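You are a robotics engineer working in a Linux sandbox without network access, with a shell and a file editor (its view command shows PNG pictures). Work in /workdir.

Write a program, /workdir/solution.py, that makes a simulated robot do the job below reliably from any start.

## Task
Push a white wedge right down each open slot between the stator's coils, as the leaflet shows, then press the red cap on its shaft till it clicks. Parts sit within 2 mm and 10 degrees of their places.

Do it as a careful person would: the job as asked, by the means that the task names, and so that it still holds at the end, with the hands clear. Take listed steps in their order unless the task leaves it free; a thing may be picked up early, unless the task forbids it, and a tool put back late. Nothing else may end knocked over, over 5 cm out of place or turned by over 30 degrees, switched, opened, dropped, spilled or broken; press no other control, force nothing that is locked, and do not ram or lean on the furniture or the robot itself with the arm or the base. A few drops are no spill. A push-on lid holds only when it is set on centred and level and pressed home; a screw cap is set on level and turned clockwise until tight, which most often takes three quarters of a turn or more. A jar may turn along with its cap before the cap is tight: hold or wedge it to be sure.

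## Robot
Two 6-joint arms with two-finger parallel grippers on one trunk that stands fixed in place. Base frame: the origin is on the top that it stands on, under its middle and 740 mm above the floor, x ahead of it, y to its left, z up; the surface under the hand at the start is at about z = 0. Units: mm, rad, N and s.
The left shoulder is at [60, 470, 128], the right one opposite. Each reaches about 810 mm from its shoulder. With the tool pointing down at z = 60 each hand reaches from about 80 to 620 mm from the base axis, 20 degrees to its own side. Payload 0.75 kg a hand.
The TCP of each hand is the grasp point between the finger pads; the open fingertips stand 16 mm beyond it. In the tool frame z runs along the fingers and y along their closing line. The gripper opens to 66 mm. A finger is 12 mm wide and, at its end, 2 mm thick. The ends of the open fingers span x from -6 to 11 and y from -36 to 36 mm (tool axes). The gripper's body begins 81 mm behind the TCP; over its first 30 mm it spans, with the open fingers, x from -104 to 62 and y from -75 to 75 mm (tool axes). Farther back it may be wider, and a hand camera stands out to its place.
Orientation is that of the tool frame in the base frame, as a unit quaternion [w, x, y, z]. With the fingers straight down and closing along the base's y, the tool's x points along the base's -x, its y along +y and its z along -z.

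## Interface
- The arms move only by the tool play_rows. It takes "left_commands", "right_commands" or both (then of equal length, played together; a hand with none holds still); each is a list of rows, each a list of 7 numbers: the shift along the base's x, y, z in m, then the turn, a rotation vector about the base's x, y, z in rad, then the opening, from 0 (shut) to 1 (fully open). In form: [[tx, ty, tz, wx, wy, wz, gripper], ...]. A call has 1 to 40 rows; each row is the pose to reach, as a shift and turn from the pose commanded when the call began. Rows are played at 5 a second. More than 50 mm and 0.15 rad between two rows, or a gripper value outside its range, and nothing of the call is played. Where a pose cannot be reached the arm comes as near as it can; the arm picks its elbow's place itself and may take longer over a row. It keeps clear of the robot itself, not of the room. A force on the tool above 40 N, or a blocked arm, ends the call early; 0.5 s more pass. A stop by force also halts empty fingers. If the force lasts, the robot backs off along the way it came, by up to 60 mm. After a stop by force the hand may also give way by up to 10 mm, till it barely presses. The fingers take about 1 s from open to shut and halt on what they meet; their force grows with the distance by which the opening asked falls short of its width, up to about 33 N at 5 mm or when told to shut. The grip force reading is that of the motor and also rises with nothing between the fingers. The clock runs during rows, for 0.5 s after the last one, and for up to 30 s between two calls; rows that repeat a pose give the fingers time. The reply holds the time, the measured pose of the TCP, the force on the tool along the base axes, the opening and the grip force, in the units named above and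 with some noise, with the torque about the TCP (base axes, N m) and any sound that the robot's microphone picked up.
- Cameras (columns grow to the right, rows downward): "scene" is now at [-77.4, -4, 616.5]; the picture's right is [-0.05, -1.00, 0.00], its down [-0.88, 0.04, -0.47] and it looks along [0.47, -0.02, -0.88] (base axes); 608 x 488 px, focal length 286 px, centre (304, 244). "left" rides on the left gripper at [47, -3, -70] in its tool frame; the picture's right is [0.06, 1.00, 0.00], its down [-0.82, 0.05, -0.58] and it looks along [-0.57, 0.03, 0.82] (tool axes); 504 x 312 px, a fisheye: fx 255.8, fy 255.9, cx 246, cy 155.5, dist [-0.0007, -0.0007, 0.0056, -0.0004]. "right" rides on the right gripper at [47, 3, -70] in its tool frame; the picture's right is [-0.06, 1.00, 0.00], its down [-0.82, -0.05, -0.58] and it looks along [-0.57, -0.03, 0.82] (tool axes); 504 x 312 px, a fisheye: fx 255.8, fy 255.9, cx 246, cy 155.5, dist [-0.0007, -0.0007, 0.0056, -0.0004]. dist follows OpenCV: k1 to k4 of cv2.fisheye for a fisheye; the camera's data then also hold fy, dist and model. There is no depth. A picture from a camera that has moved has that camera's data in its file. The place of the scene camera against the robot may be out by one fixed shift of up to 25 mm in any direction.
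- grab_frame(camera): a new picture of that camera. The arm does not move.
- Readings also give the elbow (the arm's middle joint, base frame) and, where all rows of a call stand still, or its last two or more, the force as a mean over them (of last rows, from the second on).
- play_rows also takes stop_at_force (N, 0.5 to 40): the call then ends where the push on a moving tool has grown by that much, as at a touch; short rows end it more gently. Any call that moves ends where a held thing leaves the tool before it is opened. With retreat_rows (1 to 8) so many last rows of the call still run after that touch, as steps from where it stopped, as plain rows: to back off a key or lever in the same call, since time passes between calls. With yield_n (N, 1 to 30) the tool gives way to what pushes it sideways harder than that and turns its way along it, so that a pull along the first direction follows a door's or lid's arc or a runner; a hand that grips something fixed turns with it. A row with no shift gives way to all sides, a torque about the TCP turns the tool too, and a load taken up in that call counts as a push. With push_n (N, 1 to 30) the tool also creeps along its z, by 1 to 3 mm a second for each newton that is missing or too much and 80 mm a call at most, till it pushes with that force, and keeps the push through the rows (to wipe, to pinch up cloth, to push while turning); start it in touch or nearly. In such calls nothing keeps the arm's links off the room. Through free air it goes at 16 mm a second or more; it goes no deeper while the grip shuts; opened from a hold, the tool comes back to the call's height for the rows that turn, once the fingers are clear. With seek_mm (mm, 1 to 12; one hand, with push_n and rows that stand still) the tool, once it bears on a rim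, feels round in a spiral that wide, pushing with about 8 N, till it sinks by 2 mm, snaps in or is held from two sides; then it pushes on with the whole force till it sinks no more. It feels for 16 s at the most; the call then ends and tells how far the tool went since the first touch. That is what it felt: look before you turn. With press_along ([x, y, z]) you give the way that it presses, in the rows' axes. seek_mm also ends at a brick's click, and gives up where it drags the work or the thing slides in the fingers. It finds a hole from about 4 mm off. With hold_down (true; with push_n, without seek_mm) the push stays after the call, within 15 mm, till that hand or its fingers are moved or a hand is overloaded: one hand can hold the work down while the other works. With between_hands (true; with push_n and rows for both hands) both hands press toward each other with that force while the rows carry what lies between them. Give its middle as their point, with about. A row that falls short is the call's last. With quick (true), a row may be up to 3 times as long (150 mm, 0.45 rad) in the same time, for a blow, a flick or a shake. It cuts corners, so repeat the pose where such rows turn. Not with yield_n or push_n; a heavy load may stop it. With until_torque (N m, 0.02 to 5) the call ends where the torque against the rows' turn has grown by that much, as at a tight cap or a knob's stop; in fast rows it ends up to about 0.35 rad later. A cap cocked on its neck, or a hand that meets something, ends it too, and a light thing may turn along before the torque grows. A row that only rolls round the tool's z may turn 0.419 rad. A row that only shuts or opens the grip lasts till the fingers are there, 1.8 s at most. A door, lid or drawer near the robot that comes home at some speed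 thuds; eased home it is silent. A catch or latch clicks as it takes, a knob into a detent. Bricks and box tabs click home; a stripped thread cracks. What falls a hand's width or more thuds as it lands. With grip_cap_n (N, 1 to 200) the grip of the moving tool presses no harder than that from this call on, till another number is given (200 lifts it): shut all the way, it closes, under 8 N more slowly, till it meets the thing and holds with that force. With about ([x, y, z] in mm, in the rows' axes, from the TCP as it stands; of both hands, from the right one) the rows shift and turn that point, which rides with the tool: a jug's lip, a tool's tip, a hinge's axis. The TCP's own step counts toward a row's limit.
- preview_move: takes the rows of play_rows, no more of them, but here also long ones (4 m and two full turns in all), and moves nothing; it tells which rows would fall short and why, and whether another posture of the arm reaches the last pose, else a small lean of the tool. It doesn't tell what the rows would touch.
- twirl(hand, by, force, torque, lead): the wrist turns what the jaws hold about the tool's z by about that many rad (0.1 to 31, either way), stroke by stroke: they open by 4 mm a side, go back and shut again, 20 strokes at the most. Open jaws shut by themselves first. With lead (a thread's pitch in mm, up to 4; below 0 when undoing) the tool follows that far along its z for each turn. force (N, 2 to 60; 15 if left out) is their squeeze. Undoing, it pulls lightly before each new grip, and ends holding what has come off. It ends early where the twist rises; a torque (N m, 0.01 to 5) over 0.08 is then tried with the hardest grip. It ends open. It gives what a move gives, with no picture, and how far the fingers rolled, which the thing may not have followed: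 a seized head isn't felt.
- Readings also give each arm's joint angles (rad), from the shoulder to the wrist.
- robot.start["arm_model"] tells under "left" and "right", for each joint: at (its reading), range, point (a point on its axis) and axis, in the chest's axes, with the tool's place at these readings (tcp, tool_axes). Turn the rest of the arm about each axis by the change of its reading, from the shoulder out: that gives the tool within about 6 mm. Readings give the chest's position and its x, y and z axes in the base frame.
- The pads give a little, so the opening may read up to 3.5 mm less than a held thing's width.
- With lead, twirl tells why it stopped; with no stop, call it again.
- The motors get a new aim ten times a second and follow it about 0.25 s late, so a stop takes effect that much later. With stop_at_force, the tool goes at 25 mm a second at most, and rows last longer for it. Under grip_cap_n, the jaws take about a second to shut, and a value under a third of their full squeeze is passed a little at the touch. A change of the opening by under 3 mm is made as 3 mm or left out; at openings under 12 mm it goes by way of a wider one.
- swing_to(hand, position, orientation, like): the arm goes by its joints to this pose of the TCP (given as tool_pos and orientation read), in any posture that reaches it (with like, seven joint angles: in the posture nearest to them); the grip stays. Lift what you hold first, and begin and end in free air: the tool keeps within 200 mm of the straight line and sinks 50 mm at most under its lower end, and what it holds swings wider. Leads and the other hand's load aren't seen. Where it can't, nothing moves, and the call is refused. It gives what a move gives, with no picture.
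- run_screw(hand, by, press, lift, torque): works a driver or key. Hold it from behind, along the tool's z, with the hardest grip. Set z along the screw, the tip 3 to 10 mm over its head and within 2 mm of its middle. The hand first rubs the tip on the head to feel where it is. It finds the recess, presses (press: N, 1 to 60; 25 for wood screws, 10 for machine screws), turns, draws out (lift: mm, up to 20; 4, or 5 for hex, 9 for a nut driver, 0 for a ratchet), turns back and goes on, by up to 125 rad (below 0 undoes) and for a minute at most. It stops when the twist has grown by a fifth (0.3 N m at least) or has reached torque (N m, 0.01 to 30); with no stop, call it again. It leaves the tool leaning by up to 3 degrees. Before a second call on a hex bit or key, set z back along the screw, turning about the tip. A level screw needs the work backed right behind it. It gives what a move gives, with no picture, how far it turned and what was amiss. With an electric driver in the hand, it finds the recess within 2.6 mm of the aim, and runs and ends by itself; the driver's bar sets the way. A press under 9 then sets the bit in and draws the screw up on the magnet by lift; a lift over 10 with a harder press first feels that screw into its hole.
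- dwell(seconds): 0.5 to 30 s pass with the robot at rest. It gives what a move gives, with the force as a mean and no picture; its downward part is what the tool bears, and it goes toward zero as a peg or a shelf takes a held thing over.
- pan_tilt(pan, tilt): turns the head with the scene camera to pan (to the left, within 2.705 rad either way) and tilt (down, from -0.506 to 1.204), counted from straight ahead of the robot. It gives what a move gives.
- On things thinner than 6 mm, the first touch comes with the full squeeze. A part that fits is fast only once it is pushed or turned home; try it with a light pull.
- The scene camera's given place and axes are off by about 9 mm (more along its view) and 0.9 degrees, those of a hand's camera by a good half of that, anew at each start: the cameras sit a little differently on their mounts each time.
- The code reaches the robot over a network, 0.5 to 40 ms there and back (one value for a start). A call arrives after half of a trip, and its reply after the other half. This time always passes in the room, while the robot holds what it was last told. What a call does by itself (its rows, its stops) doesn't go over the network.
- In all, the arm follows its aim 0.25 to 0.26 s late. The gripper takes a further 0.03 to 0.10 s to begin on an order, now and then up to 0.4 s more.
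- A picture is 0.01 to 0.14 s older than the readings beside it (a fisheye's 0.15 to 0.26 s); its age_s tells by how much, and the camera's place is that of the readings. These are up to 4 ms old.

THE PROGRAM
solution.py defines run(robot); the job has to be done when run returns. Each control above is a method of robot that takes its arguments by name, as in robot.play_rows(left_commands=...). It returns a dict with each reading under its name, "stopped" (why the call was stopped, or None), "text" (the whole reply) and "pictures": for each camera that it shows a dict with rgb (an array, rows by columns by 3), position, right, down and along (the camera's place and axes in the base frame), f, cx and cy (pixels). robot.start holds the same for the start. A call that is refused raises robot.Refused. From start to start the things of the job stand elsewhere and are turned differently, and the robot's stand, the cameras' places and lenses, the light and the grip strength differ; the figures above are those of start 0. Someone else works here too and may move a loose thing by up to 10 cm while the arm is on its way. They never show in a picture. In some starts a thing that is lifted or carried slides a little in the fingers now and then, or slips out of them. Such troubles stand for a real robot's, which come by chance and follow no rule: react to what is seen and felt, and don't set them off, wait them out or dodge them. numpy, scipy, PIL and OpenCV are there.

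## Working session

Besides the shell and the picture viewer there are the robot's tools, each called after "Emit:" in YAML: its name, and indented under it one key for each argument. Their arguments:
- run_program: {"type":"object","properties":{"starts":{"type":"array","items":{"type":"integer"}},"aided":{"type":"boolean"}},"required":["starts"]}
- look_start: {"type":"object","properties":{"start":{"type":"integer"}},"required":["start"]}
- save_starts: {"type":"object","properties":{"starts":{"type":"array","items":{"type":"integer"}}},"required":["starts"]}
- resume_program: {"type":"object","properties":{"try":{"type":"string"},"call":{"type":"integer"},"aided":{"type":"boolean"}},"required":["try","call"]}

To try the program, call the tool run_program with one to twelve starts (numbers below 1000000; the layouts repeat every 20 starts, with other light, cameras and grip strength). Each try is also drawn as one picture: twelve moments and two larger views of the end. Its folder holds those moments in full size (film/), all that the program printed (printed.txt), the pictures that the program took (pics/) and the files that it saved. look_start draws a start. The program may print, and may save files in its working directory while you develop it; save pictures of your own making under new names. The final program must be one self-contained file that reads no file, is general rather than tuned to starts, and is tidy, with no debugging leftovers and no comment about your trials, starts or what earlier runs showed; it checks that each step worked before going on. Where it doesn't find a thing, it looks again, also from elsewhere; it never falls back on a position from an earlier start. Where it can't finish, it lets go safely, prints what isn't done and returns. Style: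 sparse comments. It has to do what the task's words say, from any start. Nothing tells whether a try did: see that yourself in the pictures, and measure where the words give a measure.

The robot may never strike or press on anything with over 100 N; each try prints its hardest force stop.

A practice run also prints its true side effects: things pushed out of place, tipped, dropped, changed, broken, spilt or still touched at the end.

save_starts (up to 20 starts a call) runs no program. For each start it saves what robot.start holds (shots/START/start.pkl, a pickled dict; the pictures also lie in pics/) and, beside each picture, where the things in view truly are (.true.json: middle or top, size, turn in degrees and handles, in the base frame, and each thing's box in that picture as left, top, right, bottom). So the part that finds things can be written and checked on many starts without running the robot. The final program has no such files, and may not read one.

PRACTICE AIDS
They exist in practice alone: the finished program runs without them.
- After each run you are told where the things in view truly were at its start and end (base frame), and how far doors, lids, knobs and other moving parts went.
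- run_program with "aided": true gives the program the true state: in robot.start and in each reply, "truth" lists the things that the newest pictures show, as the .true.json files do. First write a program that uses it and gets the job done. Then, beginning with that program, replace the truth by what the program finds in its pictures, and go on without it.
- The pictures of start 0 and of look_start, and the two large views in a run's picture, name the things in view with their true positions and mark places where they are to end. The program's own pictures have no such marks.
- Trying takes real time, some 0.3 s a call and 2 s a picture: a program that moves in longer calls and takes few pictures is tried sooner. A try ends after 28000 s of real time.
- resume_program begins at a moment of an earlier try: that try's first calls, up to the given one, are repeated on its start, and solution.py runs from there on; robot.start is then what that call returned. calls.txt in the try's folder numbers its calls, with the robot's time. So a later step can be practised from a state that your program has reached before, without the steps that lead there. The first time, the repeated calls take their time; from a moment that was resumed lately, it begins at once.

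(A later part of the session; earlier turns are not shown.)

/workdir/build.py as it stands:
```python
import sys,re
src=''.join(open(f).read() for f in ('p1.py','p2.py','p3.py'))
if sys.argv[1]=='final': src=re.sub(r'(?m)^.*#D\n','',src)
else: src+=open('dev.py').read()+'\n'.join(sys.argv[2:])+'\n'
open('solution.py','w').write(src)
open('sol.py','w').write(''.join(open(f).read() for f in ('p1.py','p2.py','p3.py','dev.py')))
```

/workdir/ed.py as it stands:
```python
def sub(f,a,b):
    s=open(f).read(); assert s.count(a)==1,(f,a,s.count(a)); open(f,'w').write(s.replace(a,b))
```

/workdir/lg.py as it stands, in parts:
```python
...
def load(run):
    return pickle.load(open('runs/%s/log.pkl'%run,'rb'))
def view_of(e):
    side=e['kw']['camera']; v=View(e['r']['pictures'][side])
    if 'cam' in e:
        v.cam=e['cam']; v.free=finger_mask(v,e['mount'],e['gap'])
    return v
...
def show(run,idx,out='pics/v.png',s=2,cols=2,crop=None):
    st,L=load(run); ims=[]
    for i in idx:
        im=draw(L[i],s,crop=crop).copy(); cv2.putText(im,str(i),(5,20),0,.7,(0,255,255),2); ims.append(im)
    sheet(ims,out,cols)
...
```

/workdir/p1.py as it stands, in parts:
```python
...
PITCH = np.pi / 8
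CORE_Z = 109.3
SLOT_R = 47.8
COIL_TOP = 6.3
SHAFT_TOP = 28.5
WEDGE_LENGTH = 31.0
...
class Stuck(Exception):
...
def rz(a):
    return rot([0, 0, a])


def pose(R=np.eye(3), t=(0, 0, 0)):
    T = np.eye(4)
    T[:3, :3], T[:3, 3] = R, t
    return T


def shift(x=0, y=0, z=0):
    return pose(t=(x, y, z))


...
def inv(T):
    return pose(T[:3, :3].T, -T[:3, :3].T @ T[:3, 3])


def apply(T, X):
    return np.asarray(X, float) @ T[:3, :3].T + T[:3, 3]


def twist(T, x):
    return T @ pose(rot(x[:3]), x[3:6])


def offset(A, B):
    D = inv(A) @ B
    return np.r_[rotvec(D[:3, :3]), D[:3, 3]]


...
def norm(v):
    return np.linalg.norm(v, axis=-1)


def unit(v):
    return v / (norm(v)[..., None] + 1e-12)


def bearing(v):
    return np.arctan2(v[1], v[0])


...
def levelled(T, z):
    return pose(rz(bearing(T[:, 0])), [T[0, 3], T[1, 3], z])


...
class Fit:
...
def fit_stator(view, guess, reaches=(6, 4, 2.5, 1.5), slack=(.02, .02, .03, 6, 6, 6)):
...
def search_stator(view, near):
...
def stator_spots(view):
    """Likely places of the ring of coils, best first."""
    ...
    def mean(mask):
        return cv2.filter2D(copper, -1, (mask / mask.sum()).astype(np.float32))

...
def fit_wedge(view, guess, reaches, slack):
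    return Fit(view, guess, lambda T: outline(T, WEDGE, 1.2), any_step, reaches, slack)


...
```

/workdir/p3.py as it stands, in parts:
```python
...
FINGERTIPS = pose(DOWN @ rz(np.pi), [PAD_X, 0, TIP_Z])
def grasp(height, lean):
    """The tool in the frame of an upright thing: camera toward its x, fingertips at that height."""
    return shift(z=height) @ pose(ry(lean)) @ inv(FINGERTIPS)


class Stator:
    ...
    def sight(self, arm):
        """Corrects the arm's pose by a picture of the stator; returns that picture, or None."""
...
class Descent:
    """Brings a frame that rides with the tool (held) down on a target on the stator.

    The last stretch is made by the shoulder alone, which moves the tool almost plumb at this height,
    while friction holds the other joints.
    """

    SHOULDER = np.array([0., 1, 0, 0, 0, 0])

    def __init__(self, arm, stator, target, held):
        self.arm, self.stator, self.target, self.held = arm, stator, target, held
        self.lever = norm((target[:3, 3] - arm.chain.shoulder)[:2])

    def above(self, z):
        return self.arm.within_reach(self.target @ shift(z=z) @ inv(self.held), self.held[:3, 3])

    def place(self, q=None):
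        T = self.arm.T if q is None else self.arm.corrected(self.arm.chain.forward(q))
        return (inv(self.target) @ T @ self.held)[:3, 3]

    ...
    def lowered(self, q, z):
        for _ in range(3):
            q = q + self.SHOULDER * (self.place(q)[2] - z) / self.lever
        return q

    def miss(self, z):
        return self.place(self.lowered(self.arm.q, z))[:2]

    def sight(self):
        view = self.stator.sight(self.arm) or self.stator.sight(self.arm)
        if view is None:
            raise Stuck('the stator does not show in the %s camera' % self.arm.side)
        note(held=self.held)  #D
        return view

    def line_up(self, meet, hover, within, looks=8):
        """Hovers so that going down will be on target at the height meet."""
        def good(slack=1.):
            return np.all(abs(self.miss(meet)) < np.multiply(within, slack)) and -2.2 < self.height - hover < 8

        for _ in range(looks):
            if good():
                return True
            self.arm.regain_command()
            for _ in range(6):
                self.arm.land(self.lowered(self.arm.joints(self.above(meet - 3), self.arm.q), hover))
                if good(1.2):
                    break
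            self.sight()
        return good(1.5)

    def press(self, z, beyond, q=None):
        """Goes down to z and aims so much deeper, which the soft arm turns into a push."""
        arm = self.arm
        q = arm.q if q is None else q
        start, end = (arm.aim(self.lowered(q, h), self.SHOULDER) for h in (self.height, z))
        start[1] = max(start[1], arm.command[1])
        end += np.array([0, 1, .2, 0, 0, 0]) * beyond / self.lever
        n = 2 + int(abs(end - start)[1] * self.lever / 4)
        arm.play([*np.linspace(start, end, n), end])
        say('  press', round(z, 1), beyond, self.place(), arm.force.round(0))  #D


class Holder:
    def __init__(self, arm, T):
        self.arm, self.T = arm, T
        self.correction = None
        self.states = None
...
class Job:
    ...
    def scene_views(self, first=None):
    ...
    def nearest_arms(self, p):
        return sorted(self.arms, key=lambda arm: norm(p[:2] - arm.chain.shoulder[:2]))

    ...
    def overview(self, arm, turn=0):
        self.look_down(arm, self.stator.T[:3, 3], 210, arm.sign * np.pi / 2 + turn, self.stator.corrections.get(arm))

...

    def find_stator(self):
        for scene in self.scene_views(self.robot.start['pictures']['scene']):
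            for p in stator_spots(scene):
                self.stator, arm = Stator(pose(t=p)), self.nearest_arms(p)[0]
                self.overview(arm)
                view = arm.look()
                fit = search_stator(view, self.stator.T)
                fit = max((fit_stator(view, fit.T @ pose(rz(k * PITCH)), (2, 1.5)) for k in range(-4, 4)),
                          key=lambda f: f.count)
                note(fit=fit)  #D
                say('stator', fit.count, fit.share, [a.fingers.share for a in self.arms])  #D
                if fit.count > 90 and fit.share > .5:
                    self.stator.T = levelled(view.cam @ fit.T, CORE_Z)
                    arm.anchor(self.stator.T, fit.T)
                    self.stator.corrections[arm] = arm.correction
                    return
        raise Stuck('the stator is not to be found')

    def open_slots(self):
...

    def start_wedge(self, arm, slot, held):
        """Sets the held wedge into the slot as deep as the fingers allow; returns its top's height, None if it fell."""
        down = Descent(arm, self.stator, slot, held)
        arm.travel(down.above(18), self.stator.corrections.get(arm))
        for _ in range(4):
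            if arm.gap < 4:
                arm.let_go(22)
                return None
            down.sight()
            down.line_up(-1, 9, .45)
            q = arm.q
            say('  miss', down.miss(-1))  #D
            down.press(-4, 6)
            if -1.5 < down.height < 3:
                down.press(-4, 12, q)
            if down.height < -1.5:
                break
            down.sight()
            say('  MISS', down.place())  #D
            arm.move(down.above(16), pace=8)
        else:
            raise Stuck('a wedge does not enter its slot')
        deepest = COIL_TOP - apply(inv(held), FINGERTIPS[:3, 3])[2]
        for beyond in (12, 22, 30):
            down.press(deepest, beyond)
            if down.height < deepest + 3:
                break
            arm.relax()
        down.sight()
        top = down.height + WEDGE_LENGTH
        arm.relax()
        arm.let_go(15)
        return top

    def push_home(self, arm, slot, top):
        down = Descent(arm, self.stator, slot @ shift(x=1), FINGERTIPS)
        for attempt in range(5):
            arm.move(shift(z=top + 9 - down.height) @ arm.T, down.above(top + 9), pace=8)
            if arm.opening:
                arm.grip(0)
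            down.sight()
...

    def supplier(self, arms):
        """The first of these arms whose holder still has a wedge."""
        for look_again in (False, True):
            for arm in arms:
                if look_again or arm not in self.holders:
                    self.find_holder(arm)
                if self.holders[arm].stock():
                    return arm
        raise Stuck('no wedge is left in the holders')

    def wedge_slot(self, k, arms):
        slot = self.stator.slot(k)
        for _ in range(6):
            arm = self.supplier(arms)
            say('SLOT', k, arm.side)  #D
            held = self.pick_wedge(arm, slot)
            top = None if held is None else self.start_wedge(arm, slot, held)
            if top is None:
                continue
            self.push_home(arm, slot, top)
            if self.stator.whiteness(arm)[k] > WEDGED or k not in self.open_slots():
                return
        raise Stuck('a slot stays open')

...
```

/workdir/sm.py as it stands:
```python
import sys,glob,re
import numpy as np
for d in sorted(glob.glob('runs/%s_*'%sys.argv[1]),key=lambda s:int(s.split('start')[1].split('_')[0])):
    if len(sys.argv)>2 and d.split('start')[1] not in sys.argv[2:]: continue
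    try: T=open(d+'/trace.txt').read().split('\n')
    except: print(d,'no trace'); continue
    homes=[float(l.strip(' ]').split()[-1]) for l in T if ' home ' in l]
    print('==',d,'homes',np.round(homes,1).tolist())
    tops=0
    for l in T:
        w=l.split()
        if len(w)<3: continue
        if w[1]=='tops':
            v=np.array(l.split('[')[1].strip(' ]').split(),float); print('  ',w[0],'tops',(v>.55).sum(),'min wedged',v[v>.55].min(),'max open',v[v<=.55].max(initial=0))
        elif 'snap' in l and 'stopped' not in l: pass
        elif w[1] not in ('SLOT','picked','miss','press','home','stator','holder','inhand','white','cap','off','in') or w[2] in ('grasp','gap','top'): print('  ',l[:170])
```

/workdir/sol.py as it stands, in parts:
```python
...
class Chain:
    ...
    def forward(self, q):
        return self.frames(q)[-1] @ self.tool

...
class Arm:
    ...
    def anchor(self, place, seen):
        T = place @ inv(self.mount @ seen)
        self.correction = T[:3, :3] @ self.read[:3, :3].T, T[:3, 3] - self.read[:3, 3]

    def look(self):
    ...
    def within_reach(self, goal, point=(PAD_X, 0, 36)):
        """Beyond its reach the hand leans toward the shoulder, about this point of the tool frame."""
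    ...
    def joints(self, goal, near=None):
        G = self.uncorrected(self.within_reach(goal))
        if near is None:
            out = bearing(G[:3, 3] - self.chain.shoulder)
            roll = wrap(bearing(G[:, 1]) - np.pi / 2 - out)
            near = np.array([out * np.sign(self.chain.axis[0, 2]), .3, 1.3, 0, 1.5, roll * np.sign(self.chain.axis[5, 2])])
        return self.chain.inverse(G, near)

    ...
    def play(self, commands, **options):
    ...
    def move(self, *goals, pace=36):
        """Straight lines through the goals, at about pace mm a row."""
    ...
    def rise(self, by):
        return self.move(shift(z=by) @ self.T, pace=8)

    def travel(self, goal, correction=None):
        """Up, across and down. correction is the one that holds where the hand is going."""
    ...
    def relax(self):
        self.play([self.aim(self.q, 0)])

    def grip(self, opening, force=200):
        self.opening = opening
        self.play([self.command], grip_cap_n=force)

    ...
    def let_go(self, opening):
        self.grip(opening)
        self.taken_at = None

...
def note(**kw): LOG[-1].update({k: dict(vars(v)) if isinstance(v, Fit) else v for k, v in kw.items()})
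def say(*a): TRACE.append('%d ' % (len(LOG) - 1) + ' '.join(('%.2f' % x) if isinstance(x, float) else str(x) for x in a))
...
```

```bash
cd /workdir && cat > t14.py <<'E'
from lg import *
import glob,sys
for d in sorted(glob.glob('runs/%s_*'%sys.argv[1])):
    st,L=load(d[5:])
    for side in ('left','right'):
        ch=Chain(st,side); R=[]
        for i,e in enumerate(L):
            if i and e['call']=='play_rows' and e['who'][1:3]==['press','start_wedge'] and e['side']==side and L[i-1]['call']=='grab_frame':
                j=i-1
                while 'q' not in L[j]: j-=1
                dq=e['q']-L[j]['q']
                q1=L[j]['q'].copy(); 
                P=ch.forward(e['q'])@np.array([3.5,0,36,1])
                for _ in range(4):
                    P1=ch.forward(q1)@np.array([3.5,0,36,1]); q1[1]+=(P1[2]-P[2])/480
                u=unit((P[:3]-ch.shoulder)*[1,1,0]); v=np.cross([0,0,1],u)
                R.append([*dq*1000,(P-P1)[:3]@u,(P-P1)[:3]@v])
        R=np.array(R); print(d[5:],side,'mean',R.mean(0).round(1),'sd',R.std(0).round(1))
E
python3 t14.py 022; python3 t14.py 018
```

```text
022_start22 left mean [ 0.  33.8 -0.2  1.9 -0.5 -0.2  0.2 -0.5] sd [1.1 3.5 2.3 1.4 1.6 2.1 0.3 0.5]
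022_start22 right mean [ 0.  26.4 -0.6  0.7 -1.7  0.1  0.5  0.2] sd [0.2 1.6 4.6 1.2 3.4 1.1 0.2 0.2]
022_start23 left mean [ 0.2 25.9 -0.9  2.6  0.1 -0.3  0.2 -0.7] sd [0.3 2.7 1.4 1.1 1.5 1.4 0.2 0.3]
022_start23 right mean [ 0.3 28.3 -1.   1.1 -0.1 -0.8  0.2  0.4] sd [0.3 3.  2.3 0.7 2.3 1.3 0.2 0.2]
022_start29 left mean [ 0.2 28.   0.2  0.4 -1.1 -0.2  0.2 -0.2] sd [0.7 3.2 2.8 1.2 2.5 1.7 0.1 0.2]
022_start29 right mean [ 0.5 39.3  0.3  0.9  0.2  0.6 -0.2  0.4] sd [0.8 4.6 0.7 0.3 1.1 1.4 0.2 0.4]
022_start31 left mean [ 0.8 27.  -2.7  0.1  1.7  0.5  0.3 -0.4] sd [ 1.  11.6  4.1  1.2  4.   1.4  0.3  0.3]
022_start31 right mean [ 0.1 23.9 -1.3  0.4 -1.1  0.2  0.5  0.1] sd [0.5 3.5 8.1 0.8 6.5 1.5 0.2 0.3]
022_start35 left mean [-0.5 25.9 -0.4  1.4 -0.8 -0.3  0.3 -0.1] sd [0.8 8.4 2.3 1.6 2.9 1.2 0.4 0.5]
022_start35 right mean [ 1.3 34.1 -0.2 -0.6 -1.1  1.   0.3  0.4] sd [0.6 2.  1.5 1.1 1.4 0.5 0.4 0.4]
022_start36 left mean [ 0.2 24.   1.5  0.1 -2.6  0.7  0.3 -0.1] sd [0.4 4.9 5.  0.7 3.6 0.7 0.1 0.3]
022_start36 right mean [ 0.7 22.4 -2.  -0.4  0.7 -0.   0.3  0.2] sd [ 0.4 12.2  2.6  1.1  3.1  1.4  0.4  0.2]
018_start10 left mean [  1.   21.3   9.8  -0.8 -11.    1.8   0.5  -0.4] sd [0.5 0.6 4.4 0.2 4.  1.4 0.1 0.2]
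018_start10 right mean nan sd nan
018_start11 left mean [ 0.8 31.9 -0.4  0.6  0.   0.3  0.1 -0.5] sd [0.  0.6 0.6 2.1 0.7 0.1 0.  0.5]
018_start11 right mean nan sd nan
018_start12 left mean [ 0.3 28.8 -3.8 -1.   3.3 -0.7  0.2  0.1] sd [0.4 6.2 3.3 2.2 4.1 0.9 0.1 0.5]
018_start12 right mean nan sd nan
018_start13 left mean [ 0.2 34.  -1.1  1.3 -0.  -1.5  0.3 -0.4] sd [0.4 2.3 1.3 1.2 0.4 0.3 0.2 0.5]
018_start13 right mean nan sd nan
018_start14 left mean [ 0.3 27.9 -1.  -0.3 -0.1  0.   0.2 -0.1] sd [0.5 9.9 4.  2.4 2.6 0.9 0.4 0.3]
018_start14 right mean nan sd nan
018_start5 left mean [ 0.6 30.7 -2.5 -0.9  1.8  1.5  0.2 -0.1] sd [0.2 2.2 1.1 0.  0.8 1.2 0.5 0.1]
018_start5 right mean nan sd nan/workdir/t14.py:18: RuntimeWarning: Mean of empty slice.
  R=np.array(R); print(d[5:],side,'mean',R.mean(0).round(1),'sd',R.std(0).round(1))
numpy/_core/_methods.py:144: RuntimeWarning: invalid value encountered in scalar divide
  ret = ret.dtype.type(ret / rcount)
numpy/_core/_methods.py:222: RuntimeWarning: Degrees of freedom <= 0 for slice
  ret = _var(a, axis=axis, dtype=dtype, out=out, ddof=ddof,
numpy/_core/_methods.py:180: RuntimeWarning: invalid value encountered in divide
  arrmean = um.true_divide(arrmean, div, out=arrmean,
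numpy/_core/_methods.py:214: RuntimeWarning: invalid value encountered in scalar divide
  ret = ret.dtype.type(ret / rcount)
```

```bash
cd /workdir && cat > t15.py <<'E'
from lg import *
import glob,sys
rng=np.random.default_rng(0)
for d in sorted(glob.glob('runs/%s_*'%sys.argv[1])):
    st,L=load(d[5:]); R=[]
    for i,e in enumerate(L):
        if i and e['call']=='grab_frame' and e['who'][1:4]==['sight','sight','start_wedge'] and 'held' in e and L[i-1]['who'][1]=='move':
            v=view_of(e); g=inv(e['mount'])@e['held']
            f=fit_wedge(v,g,(2.5,1.5),(.01,.015,.01,.6,.8,.3))
            x=np.array([0,rng.uniform(-.06,.06),0,rng.uniform(-1.5,1.5),0,rng.uniform(-2.5,2.5)])
            f2=fit_wedge(v,twist(g,x),(8,5,3,2,1.5),(.01,.1,.01,3,.8,3))
            R.append([*offset(g,f.T)[[1,3,4,5]]*[57,1,1,1],f.share,*offset(g,f2.T)[[1,3,4,5]]*[57,1,1,1],f2.share])
    R=np.array(R); print(d[5:],'mean',R.mean(0).round(2),'\n      sd',R.std(0).round(2),'minshare',R[:,4].min().round(2))
E
python3 t15.py 022; python3 -c "
from lg import *
st,L=load('022_start35')
idx=[i for i,e in enumerate(L) if e.get('tag')=='lifted'][:3]
idx+=[i for i,e in enumerate(L) if i and e['call']=='grab_frame' and e['who'][1:4]==['sight','sight','push_home'] and L[i-1]['who'][1]=='grip'][:3]
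show('022_start35',idx,s=5,cols=3,crop=(190,70,310,190))
"
```

```text
022_start22 mean [-0.11  0.11  0.1   0.03  0.51  2.01  1.48 -0.13  3.    0.63] 
      sd [0.29 0.14 0.15 0.03 0.1  1.81 0.98 0.3  1.88 0.12] minshare 0.38
022_start23 mean [ 0.04  0.07 -0.02  0.05  0.58  1.2   1.56  0.    3.14  0.6 ] 
      sd [0.37 0.17 0.15 0.03 0.13 1.47 0.96 0.27 2.12 0.11] minshare 0.36
022_start29 mean [-0.04  0.19 -0.03  0.01  0.52  2.45  1.7   0.28  3.99  0.59] 
      sd [0.29 0.16 0.15 0.02 0.12 1.39 0.59 0.27 1.85 0.1 ] minshare 0.31
022_start31 mean [ 0.02  0.12 -0.07  0.04  0.64  1.57  1.7   0.01  3.73  0.77] 
      sd [0.3  0.16 0.18 0.04 0.08 0.72 0.42 0.27 1.14 0.06] minshare 0.53
022_start35 mean [-0.23  0.29  0.01  0.03  0.52  1.23  1.52 -0.12  3.61  0.61] 
      sd [0.37 0.18 0.23 0.02 0.1  1.84 0.49 0.27 1.26 0.11] minshare 0.38
022_start36 mean [ 0.    0.07 -0.14  0.05  0.57  0.74  1.47 -0.01  3.34  0.62] 
      sd [0.39 0.16 0.19 0.03 0.12 4.06 0.82 0.37 1.7  0.12] minshare 0.39
```

View /workdir/pics/v.png

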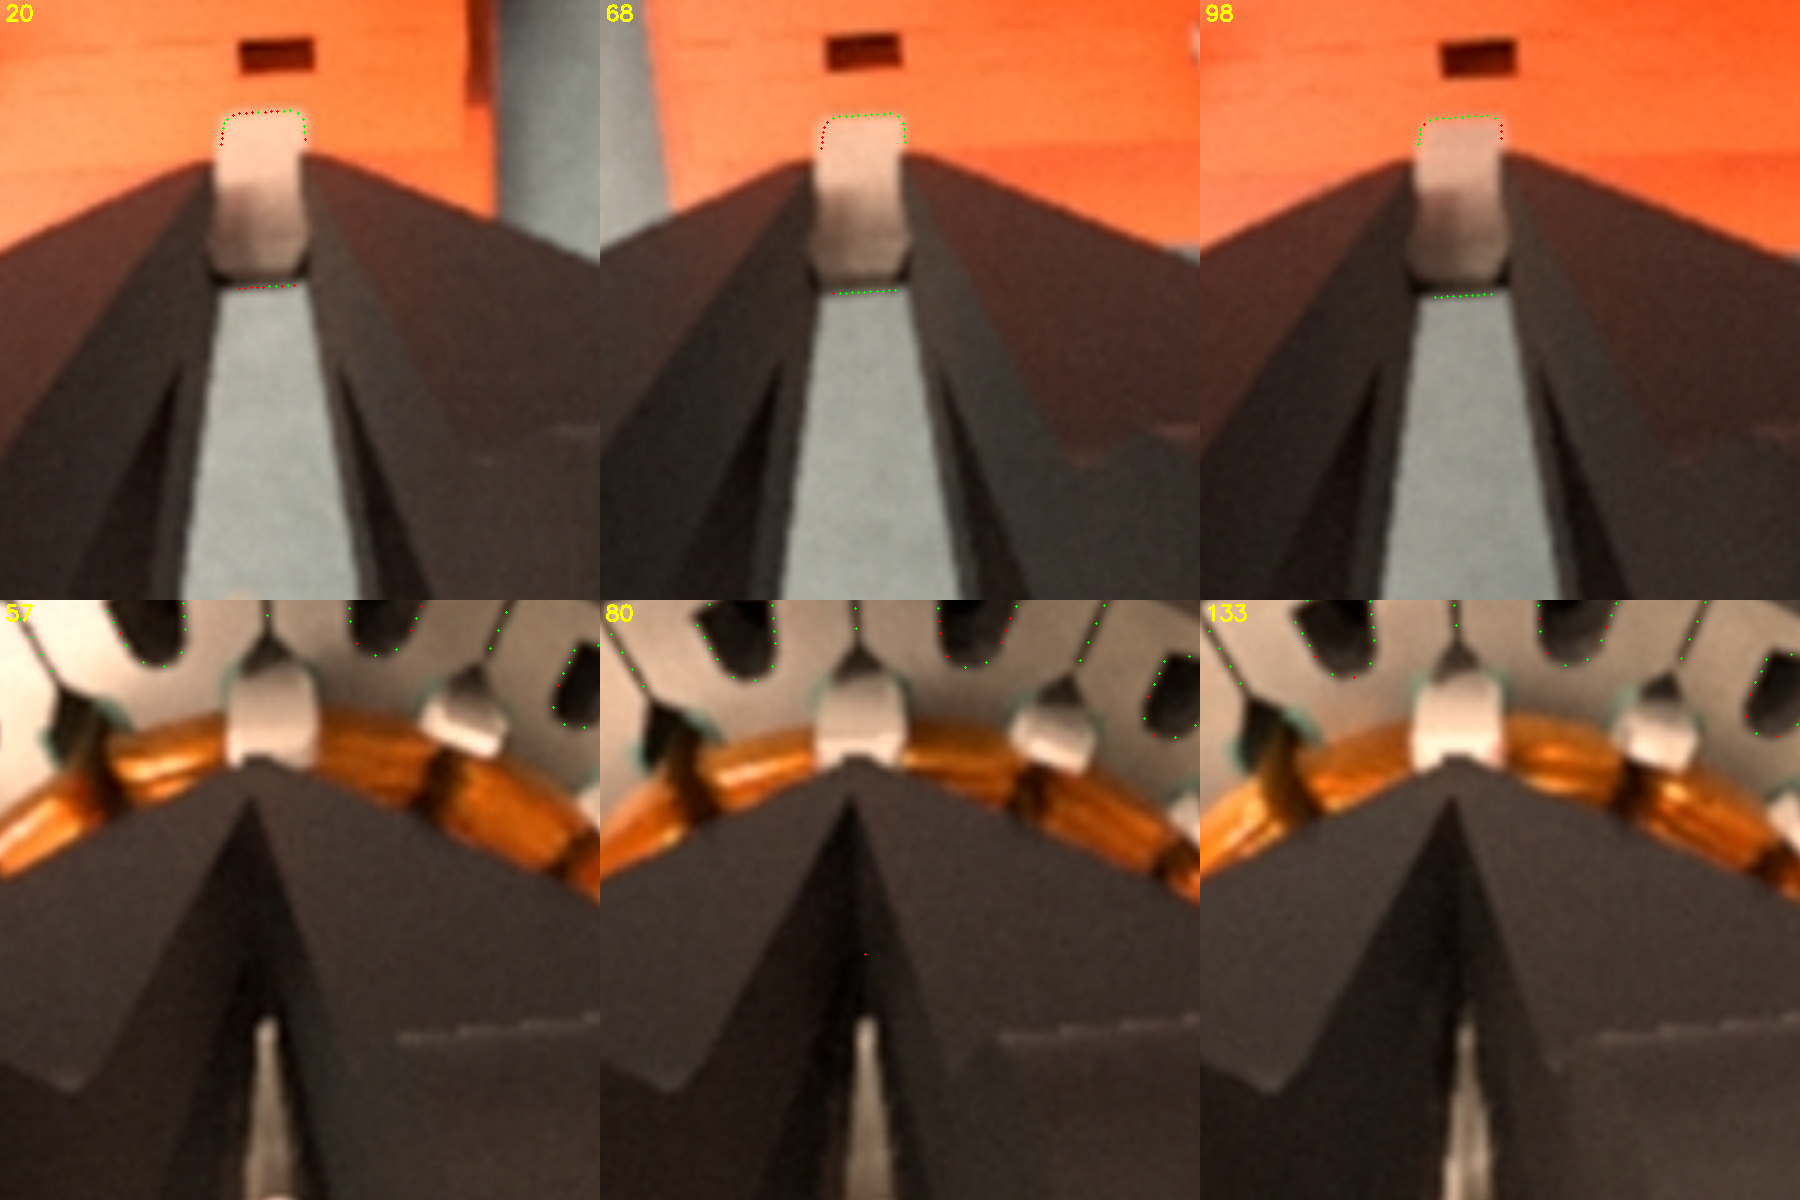

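```bash
cd /workdir && cp p3.py p3_022.py && cat > e1.py <<'E'
from ed import sub
f='p3.py'
sub(f,'''    while friction holds the other joints.
''','''    while friction holds the other joints but for a little creep.
''')
sub(f,'''        self.lever = norm((target[:3, 3] - arm.chain.shoulder)[:2])

    def above(self, z):
        return self.arm.within_reach(self.target @ shift(z=z) @ inv(self.held), self.held[:3, 3])
''','''        out = (target[:3, 3] - arm.chain.shoulder)[:2]
        self.lever = norm(out)
        self.creep = (target[:3, :3].T @ rz(bearing(out)) @ [.3, -.3 * arm.sign, 0])[:2]

    def above(self, z):
        return self.arm.within_reach(self.target @ shift(*-self.creep, z) @ inv(self.held), self.held[:3, 3])
''')
sub(f,'''        return self.place(self.lowered(self.arm.q, z))[:2]
''','''        return self.place(self.lowered(self.arm.q, z))[:2] + self.creep
''')
sub(f,'''    def find_stator(self):
        for scene in self.scene_views(self.robot.start['pictures']['scene']):
            for p in stator_spots(scene):
                self.stator, arm = Stator(pose(t=p)), self.nearest_arms(p)[0]
                self.overview(arm)
                view = arm.look()
                fit = search_stator(view, self.stator.T)
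                fit = max((fit_stator(view, fit.T @ pose(rz(k * PITCH)), (2, 1.5)) for k in range(-4, 4)),
                          key=lambda f: f.count)
                note(fit=fit)  #D
                say('stator', fit.count, fit.share, [a.fingers.share for a in self.arms])  #D
                if fit.count > 90 and fit.share > .5:
                    self.stator.T = levelled(view.cam @ fit.T, CORE_Z)
                    arm.anchor(self.stator.T, fit.T)
                    self.stator.corrections[arm] = arm.correction
                    return
        raise Stuck('the stator is not to be found')
''','''    def locate_stator(self, arm, turn=0):
        """Takes the stator's pose from a view of all of it, in which the hub's holes tell the slots apart."""
        self.overview(arm, turn)
        view = arm.look()
        fit = search_stator(view, self.stator.T)
        fit = max((fit_stator(view, fit.T @ pose(rz(k * PITCH)), (2, 1.5)) for k in range(-4, 4)),
                  key=lambda f: f.count)
        note(fit=fit)  #D
        say('stator', fit.count, fit.share, offset(self.stator.T, view.cam @ fit.T) * [57, 57, 57, 1, 1, 1])  #D
        if fit.count < 90 or fit.share < .5:
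            return False
        self.stator.T = levelled(view.cam @ fit.T, CORE_Z)
        arm.anchor(self.stator.T, fit.T)
        self.stator.corrections[arm] = arm.correction
        return True

    def find_stator(self):
        for scene in self.scene_views(self.robot.start['pictures']['scene']):
            for p in stator_spots(scene):
                self.stator = Stator(pose(t=p))
                if self.locate_stator(self.nearest_arms(p)[0]):
                    return
        raise Stuck('the stator is not to be found')
''')
s=open(f).read()
a=s.index("    def start_wedge("); b=s.index("    def supplier(")
s=s[:a]+'''    def start_wedge(self, arm, slot, held):
        """Sets the held wedge part way into the slot; returns its top's height, or None if it fell."""
        down = Descent(arm, self.stator, slot @ shift(x=.15), held)
        arm.travel(down.above(18), self.stator.corrections.get(arm))
        for _ in range(8):
            if arm.gap < 4:
                arm.let_go(22)
                return None
            down.sight()
            down.line_up(-1, 9, .45)
            q, expected = arm.q, down.miss(-1)
            say('  miss', down.miss(-1))  #D
            down.press(-4, 6)
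            if -1.5 < down.height < 3:
                down.press(-4, 11, q)
            if down.height < -1.5:
                break
            down.sight()
            say('  MISS', down.place())  #D
            down.creep = np.clip(down.creep + .6 * (down.place()[:2] - expected), -1.3, 1.3)
            arm.move(down.above(16), pace=8)
        else:
            raise Stuck('a wedge does not enter its slot')
        lowest = COIL_TOP + 2 - apply(inv(held), FINGERTIPS[:3, 3])[2]
        for _ in range(6):
            if down.height < lowest + 4 or arm.force[2] > 25:
                break
            down.nudge(down.height - lowest - 1)
        down.sight()
        top = down.height + WEDGE_LENGTH
        if down.height < lowest:
            arm.rise(3)
            say('  LOW', down.place())  #D
        arm.relax()
        arm.let_go(15)
        return top

    def push_home(self, arm, k, top):
        """Pushes with the shut fingers, which lean so that their ends stay off the coils."""
        for attempt in range(6):
            if not arm.command_known and not any(self.locate_stator(arm, turn) for turn in (0, .5, -.5)):
                raise Stuck('the stator has moved')
            down = Descent(arm, self.stator, self.stator.slot(k) @ shift(x=1), inv(grasp(0, .22)))
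            if down.height > 60:
                arm.opening = 15
                arm.travel(down.above(WEDGE_LENGTH + 12))
            else:
                arm.move(shift(z=top + 9 - down.height) @ arm.T, down.above(top + 9), pace=8)
            if arm.opening:
                arm.grip(0)
            down.sight()
            down.line_up(top - 4, top + 5, [2, 1.2], 3)
            q = arm.q
            for beyond in (3, 8, 13, 19, 26)[:3 + attempt]:
                down.press(SEATED, beyond, q)
                down.sight()
                top = down.height
                if top < SEATED + .6 or arm.force[2] > 28 or not arm.command_known:
                    break
            say('  home', down.place())  #D
            if top < SEATED + .6 + .25 * attempt and arm.rise(20) and arm.command_known:
                return
        raise Stuck('a wedge does not go right down')

'''+s[b:]
open(f,'w').write(s)
sub(f,'''        slot = self.stator.slot(k)
        for _ in range(6):
            arm = self.supplier(arms)
''','''        for _ in range(6):
            arm, slot = self.supplier(arms), self.stator.slot(k)
''')
sub(f,"self.push_home(arm, slot, top)","self.push_home(arm, k, top)")
sub(f,'''        say('  press', round(z, 1), beyond, self.place(), arm.force.round(0))  #D
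''','''        say('  press', round(z, 1), beyond, self.place(), arm.force.round(0))  #D

    def nudge(self, by):
        step = self.PUSH * by / self.lever
        self.arm.play([self.arm.command + k * step for k in (.5, 1, 1)])
        say('  nudge', round(by, 1), self.place(), self.arm.force.round(0))  #D
''')
sub(f,"end += np.array([0, 1, .2, 0, 0, 0]) * beyond / self.lever","end += self.PUSH * beyond / self.lever")
sub(f,'''    SHOULDER = np.array([0., 1, 0, 0, 0, 0])
''','''    SHOULDER = np.array([0., 1, 0, 0, 0, 0])
    PUSH = np.array([0, 1, .2, 0, 0, 0])
''')
sub('p1.py','COIL_TOP = 6.3\n','COIL_TOP, SEATED = 6.3, 6.8\n')
E
python3 e1.py && sed -i "s/'white','cap','off','in')/'white','cap','off','in','nudge')/" sm.py && python3 build.py dev LIMIT=4 && python3 -c "import sol"
```

```text
(no output)
```

Emit:
run_program:
  starts: [36,35,31,29,23,22]

```text
start 36: the program ran to its end; ended at 329 s after 288 calls; force stops 0; side effects: none; picture: runs/023_start36/film.png
truly, at the start (base frame, mm): hard slot wedge middle [203.0, 225.0, 22.0], turned -111.0 degrees; hard slot wedge middle [240.0, 211.0, 22.0], turned -111.0 degrees; hard slot wedge middle [277.0, 197.0, 22.0], turned -111.0 degrees; hard slot wedge middle [315.0, 183.0, 22.0], turned -111.0 degrees; hard slot wedge middle [352.0, 169.0, 22.0], turned -111.0 degrees; hard slot wedge middle [390.0, 154.0, 22.0], turned -111.0 degrees; hard slot wedge middle [103.0, -240.0, 22.0], turned -101.0 degrees; hard slot wedge middle [143.0, -248.0, 22.0], turned -101.0 degrees; hard slot wedge middle [182.0, -255.0, 22.0], turned -101.0 degrees; hard slot wedge middle [221.0, -262.0, 22.0], turned -101.0 degrees; hard slot wedge middle [261.0, -270.0, 22.0], turned -101.0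 degrees; shaft cap middle [199.0, -51.0, 12.0], turned -86.0 degrees; half-wedged stator middle [310.0, -50.0, 74.0], turned -90.0 degrees; wedge holder middle [202.0, -259.0, 8.0], turned -101.0 degrees; wedge holder middle [296.0, 190.0, 8.0], turned -111.0 degrees; wedging leaflet middle [575.0, -174.0, 133.0], turned -96.0 degrees
truly, at the end (base frame, mm): hard slot wedge middle [310.0, -3.0, 101.0], turned -91.0 degrees; hard slot wedge middle [277.0, -17.0, 101.0], turned -45.0 degrees; hard slot wedge middle [315.0, 182.0, 22.0], turned -111.0 degrees; hard slot wedge middle [292.0, -7.0, 101.0], turned -68.0 degrees; hard slot wedge middle [328.0, -7.0, 101.0], turned -113.0 degrees; hard slot wedge middle [103.0, -240.0, 22.0], turned -101.0 degrees; hard slot wedge middle [143.0, -248.0, 22.0], turned -101.0 degrees; hard slot wedge middle [182.0, -255.0, 22.0], turned -101.0 degrees; hard slot wedge middle [221.0, -262.0, 22.0], turned -101.0 degrees; hard slot wedge middle [261.0, -270.0, 22.0], turned -101.0 degrees; shaft cap middle [310.0, -51.0, 130.0], turned -45.0 degrees; wedge holder middle [202.0, -259.0, 8.0], turned -101.0 degrees; wedge holder middle [297.0, 190.0, 8.0], turned -111.0 degrees; wedging leaflet middle [575.0, -174.0, 133.0], turned -96.0 degrees; half-wedged stator middle [310.0, -51.0, 74.0], turned -90.0 degrees
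Every slot holds a wedge and the cap has clicked.

start 35: the program ran to its end; ended at 670 s after 541 calls; force stops 0; side effects: none; picture: runs/023_start35/film.png
truly, at the start (base frame, mm): hard slot wedge middle [257.0, -256.0, 22.0], turned 73.0 degrees; hard slot wedge middle [219.0, -244.0, 22.0], turned 73.0 degrees; hard slot wedge middle [181.0, -233.0, 22.0], turned 73.0 degrees; hard slot wedge middle [142.0, -221.0, 22.0], turned 73.0 degrees; hard slot wedge middle [104.0, -210.0, 22.0], turned 73.0 degrees; hard slot wedge middle [66.0, -198.0, 22.0], turned 73.0 degrees; hard slot wedge middle [240.0, 236.0, 22.0], turned 83.0 degrees; hard slot wedge middle [200.0, 240.0, 22.0], turned 83.0 degrees; hard slot wedge middle [160.0, 245.0, 22.0], turned 83.0 degrees; hard slot wedge middle [120.0, 250.0, 22.0], turned 83.0 degrees; hard slot wedge middle [81.0, 255.0, 22.0], turned 83.0 degrees; shaft cap middle [165.0, 93.0, 12.0], turned -11.0 degrees; half-wedged stator middle [140.0, 0.0, 74.0], turned 90.0 degrees; wedge holder middle [162.0, -227.0, 8.0], turned 73.0 degrees; wedge holder middle [140.0, 248.0, 8.0], turned 83.0 degrees
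truly, at the end (base frame, mm): hard slot wedge middle [145.0, -40.0, 117.0], turned 151.0 degrees; hard slot wedge middle [131.0, -61.0, 111.0], turned 113.0 degrees; hard slot wedge middle [147.0, -129.0, 2.0], turned -81.0 degrees; shaft cap middle [140.0, 0.0, 130.0], turned 29.0 degrees; wedge holder middle [160.0, -230.0, 8.0], turned 73.0 degrees; wedge holder middle [142.0, 248.0, 8.0], turned 83.0 degrees; half-wedged stator middle [140.0, 0.0, 74.0], turned 90.0 degrees
Every slot holds a wedge and the cap has clicked.

start 31: the program ran to its end; ended at 242 s after 187 calls; force stops 0; side effects: none; picture: runs/023_start31/film.png
truly, at the start (base frame, mm): hard slot wedge middle [105.0, 265.0, 22.0], turned -106.0 degrees; hard slot wedge middle [144.0, 254.0, 22.0], turned -106.0 degrees; hard slot wedge middle [182.0, 243.0, 22.0], turned -106.0 degrees; hard slot wedge middle [221.0, 232.0, 22.0], turned -106.0 degrees; hard slot wedge middle [209.0, -157.0, 22.0], turned -107.0 degrees; hard slot wedge middle [247.0, -168.0, 22.0], turned -107.0 degrees; hard slot wedge middle [285.0, -180.0, 22.0], turned -107.0 degrees; hard slot wedge middle [323.0, -192.0, 22.0], turned -107.0 degrees; hard slot wedge middle [362.0, -204.0, 22.0], turned -107.0 degrees; shaft cap middle [117.0, 64.0, 12.0], turned -145.0 degrees; half-wedged stator middle [310.0, 50.0, 74.0], turned -90.0 degrees; wedge holder middle [202.0, 238.0, 8.0], turned -106.0 degrees; wedging leaflet middle [609.0, 27.0, 133.0], turned -80.0 degrees; wedge holder middle [304.0, -186.0, 8.0], turned -107.0 degrees
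truly, at the end (base frame, mm): hard slot wedge middle [310.0, 98.0, 101.0], turned -90.0 degrees; hard slot wedge middle [276.0, 84.0, 101.0], turned -45.0 degrees; hard slot wedge middle [291.0, 94.0, 101.0], turned -67.0 degrees; hard slot wedge middle [328.0, 94.0, 101.0], turned -112.0 degrees; hard slot wedge middle [209.0, -157.0, 22.0], turned -107.0 degrees; hard slot wedge middle [247.0, -168.0, 22.0], turned -107.0 degrees; hard slot wedge middle [285.0, -180.0, 22.0], turned -107.0 degrees; hard slot wedge middle [323.0, -192.0, 22.0], turned -107.0 degrees; hard slot wedge middle [362.0, -204.0, 22.0], turned -107.0 degrees; shaft cap middle [310.0, 50.0, 130.0], turned -129.0 degrees; wedge holder middle [203.0, 237.0, 8.0], turned -106.0 degrees; wedge holder middle [304.0, -186.0, 8.0], turned -107.0 degrees; half-wedged stator middle [310.0, 50.0, 74.0], turned -90.0 degrees
Every slot holds a wedge and the cap has clicked.

start 29: the program ran to its end; ended at 204 s after 152 calls; force stops 0; side effects: none; picture: runs/023_start29/film.png
truly, at the start (base frame, mm): hard slot wedge middle [179.0, -249.0, 22.0], turned 101.0 degrees; hard slot wedge middle [140.0, -257.0, 22.0], turned 101.0 degrees; hard slot wedge middle [101.0, -265.0, 22.0], turned 101.0 degrees; hard slot wedge middle [62.0, -273.0, 22.0], turned 101.0 degrees; hard slot wedge middle [278.0, 171.0, 22.0], turned 93.0 degrees; hard slot wedge middle [238.0, 169.0, 22.0], turned 93.0 degrees; hard slot wedge middle [198.0, 167.0, 22.0], turned 93.0 degrees; hard slot wedge middle [158.0, 165.0, 22.0], turned 93.0 degrees; hard slot wedge middle [118.0, 164.0, 22.0], turned 93.0 degrees; shaft cap middle [161.0, 43.0, 12.0], turned 87.0 degrees; half-wedged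 stator middle [140.0, -50.0, 74.0], turned 90.0 degrees; wedge holder middle [160.0, -253.0, 8.0], turned 101.0 degrees
truly, at the end (base frame, mm): hard slot wedge middle [180.0, -249.0, 22.0], turned 101.0 degrees; hard slot wedge middle [141.0, -257.0, 22.0], turned 101.0 degrees; shaft cap middle [140.0, -50.0, 130.0], turned 108.0 degrees; wedge holder middle [160.0, -253.0, 8.0], turned 101.0 degrees; wedge holder middle [178.0, 166.0, 8.0], turned 93.0 degrees; half-wedged stator middle [140.0, -50.0, 74.0], turned 90.0 degrees
Every slot holds a wedge and the cap has clicked.

start 23: the program ran to its end; ended at 129 s after 117 calls; force stops 0; side effects: none; picture: runs/023_start23/film.png
truly, at the start (base frame, mm): hard slot wedge middle [230.0, 228.0, 22.0], turned -105.0 degrees; hard slot wedge middle [269.0, 218.0, 22.0], turned -105.0 degrees; hard slot wedge middle [307.0, 207.0, 22.0], turned -105.0 degrees; hard slot wedge middle [346.0, 197.0, 22.0], turned -105.0 degrees; hard slot wedge middle [385.0, 187.0, 22.0], turned -105.0 degrees; hard slot wedge middle [423.0, 176.0, 22.0], turned -105.0 degrees; hard slot wedge middle [249.0, -226.0, 22.0], turned -88.0 degrees; hard slot wedge middle [289.0, -225.0, 22.0], turned -88.0 degrees; hard slot wedge middle [328.0, -224.0, 22.0], turned -88.0 degrees; hard slot wedge middle [368.0, -223.0, 22.0], turned -88.0 degrees; hard slot wedge middle [408.0, -222.0, 22.0], turned -88.0 degrees; shaft cap middle [148.0, -57.0, 12.0], turned -96.0 degrees; half-wedged stator middle [360.0, 0.0, 74.0], turned -90.0 degrees; wedge holder middle [327.0, 202.0, 8.0], turned -105.0 degrees; wedge holder middle [348.0, -223.0, 8.0], turned -88.0 degrees; wedging leaflet middle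 [617.0, 9.0, 133.0], turned -90.0 degrees
truly, at the end (base frame, mm): hard slot wedge middle [378.0, 44.0, 113.0], turned -113.0 degrees; hard slot wedge middle [249.0, -226.0, 22.0], turned -88.0 degrees; hard slot wedge middle [289.0, -225.0, 22.0], turned -88.0 degrees; hard slot wedge middle [328.0, -224.0, 22.0], turned -88.0 degrees; hard slot wedge middle [368.0, -223.0, 22.0], turned -88.0 degrees; hard slot wedge middle [408.0, -222.0, 22.0], turned -88.0 degrees; shaft cap middle [148.0, -57.0, 12.0], turned -96.0 degrees; wedge holder middle [348.0, -223.0, 8.0], turned -88.0 degrees; wedge holder middle [327.0, 202.0, 8.0], turned -105.0 degrees; half-wedged stator middle [360.0, 0.0, 74.0], turned -90.0 degrees
Not done: 4 wedge(s) and the cap; a wedge does not go right down.

start 22: the program ran to its end; ended at 334 s after 262 calls; force stops 0; side effects: none; picture: runs/023_start22/film.png
truly, at the start (base frame, mm): hard slot wedge middle [100.0, 214.0, 22.0], turned -101.0 degrees; hard slot wedge middle [140.0, 207.0, 22.0], turned -101.0 degrees; hard slot wedge middle [179.0, 199.0, 22.0], turned -101.0 degrees; hard slot wedge middle [218.0, 191.0, 22.0], turned -101.0 degrees; hard slot wedge middle [257.0, 184.0, 22.0], turned -101.0 degrees; hard slot wedge middle [297.0, 176.0, 22.0], turned -101.0 degrees; hard slot wedge middle [191.0, -202.0, 22.0], turned -73.0 degrees; hard slot wedge middle [229.0, -190.0, 22.0], turned -73.0 degrees; hard slot wedge middle [267.0, -178.0, 22.0], turned -73.0 degrees; hard slot wedge middle [305.0, -166.0, 22.0], turned -73.0 degrees; hard slot wedge middle [344.0, -154.0, 22.0], turned -73.0 degrees; shaft cap middle [231.0, -74.0, 12.0], turned 23.0 degrees; half-wedged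 stator middle [310.0, 50.0, 74.0], turned -90.0 degrees; wedge holder middle [286.0, -172.0, 8.0], turned -73.0 degrees; wedge holder middle [198.0, 195.0, 8.0], turned -101.0 degrees; wedging leaflet middle [573.0, -2.0, 133.0], turned -78.0 degrees
truly, at the end (base frame, mm): hard slot wedge middle [310.0, 97.0, 101.0], turned -90.0 degrees; hard slot wedge middle [277.0, 84.0, 101.0], turned -45.0 degrees; hard slot wedge middle [219.0, 191.0, 22.0], turned -101.0 degrees; hard slot wedge middle [292.0, 94.0, 101.0], turned -68.0 degrees; hard slot wedge middle [328.0, 94.0, 101.0], turned -112.0 degrees; hard slot wedge middle [191.0, -202.0, 22.0], turned -73.0 degrees; hard slot wedge middle [229.0, -190.0, 22.0], turned -73.0 degrees; hard slot wedge middle [267.0, -178.0, 22.0], turned -73.0 degrees; shaft cap middle [310.0, 50.0, 130.0], turned 31.0 degrees; wedge holder middle [200.0, 195.0, 8.0], turned -101.0 degrees; wedge holder middle [286.0, -172.0, 8.0], turned -73.0 degrees; half-wedged stator middle [310.0, 50.0, 74.0], turned -90.0 degrees
Every slot holds a wedge and the cap has clicked.
```

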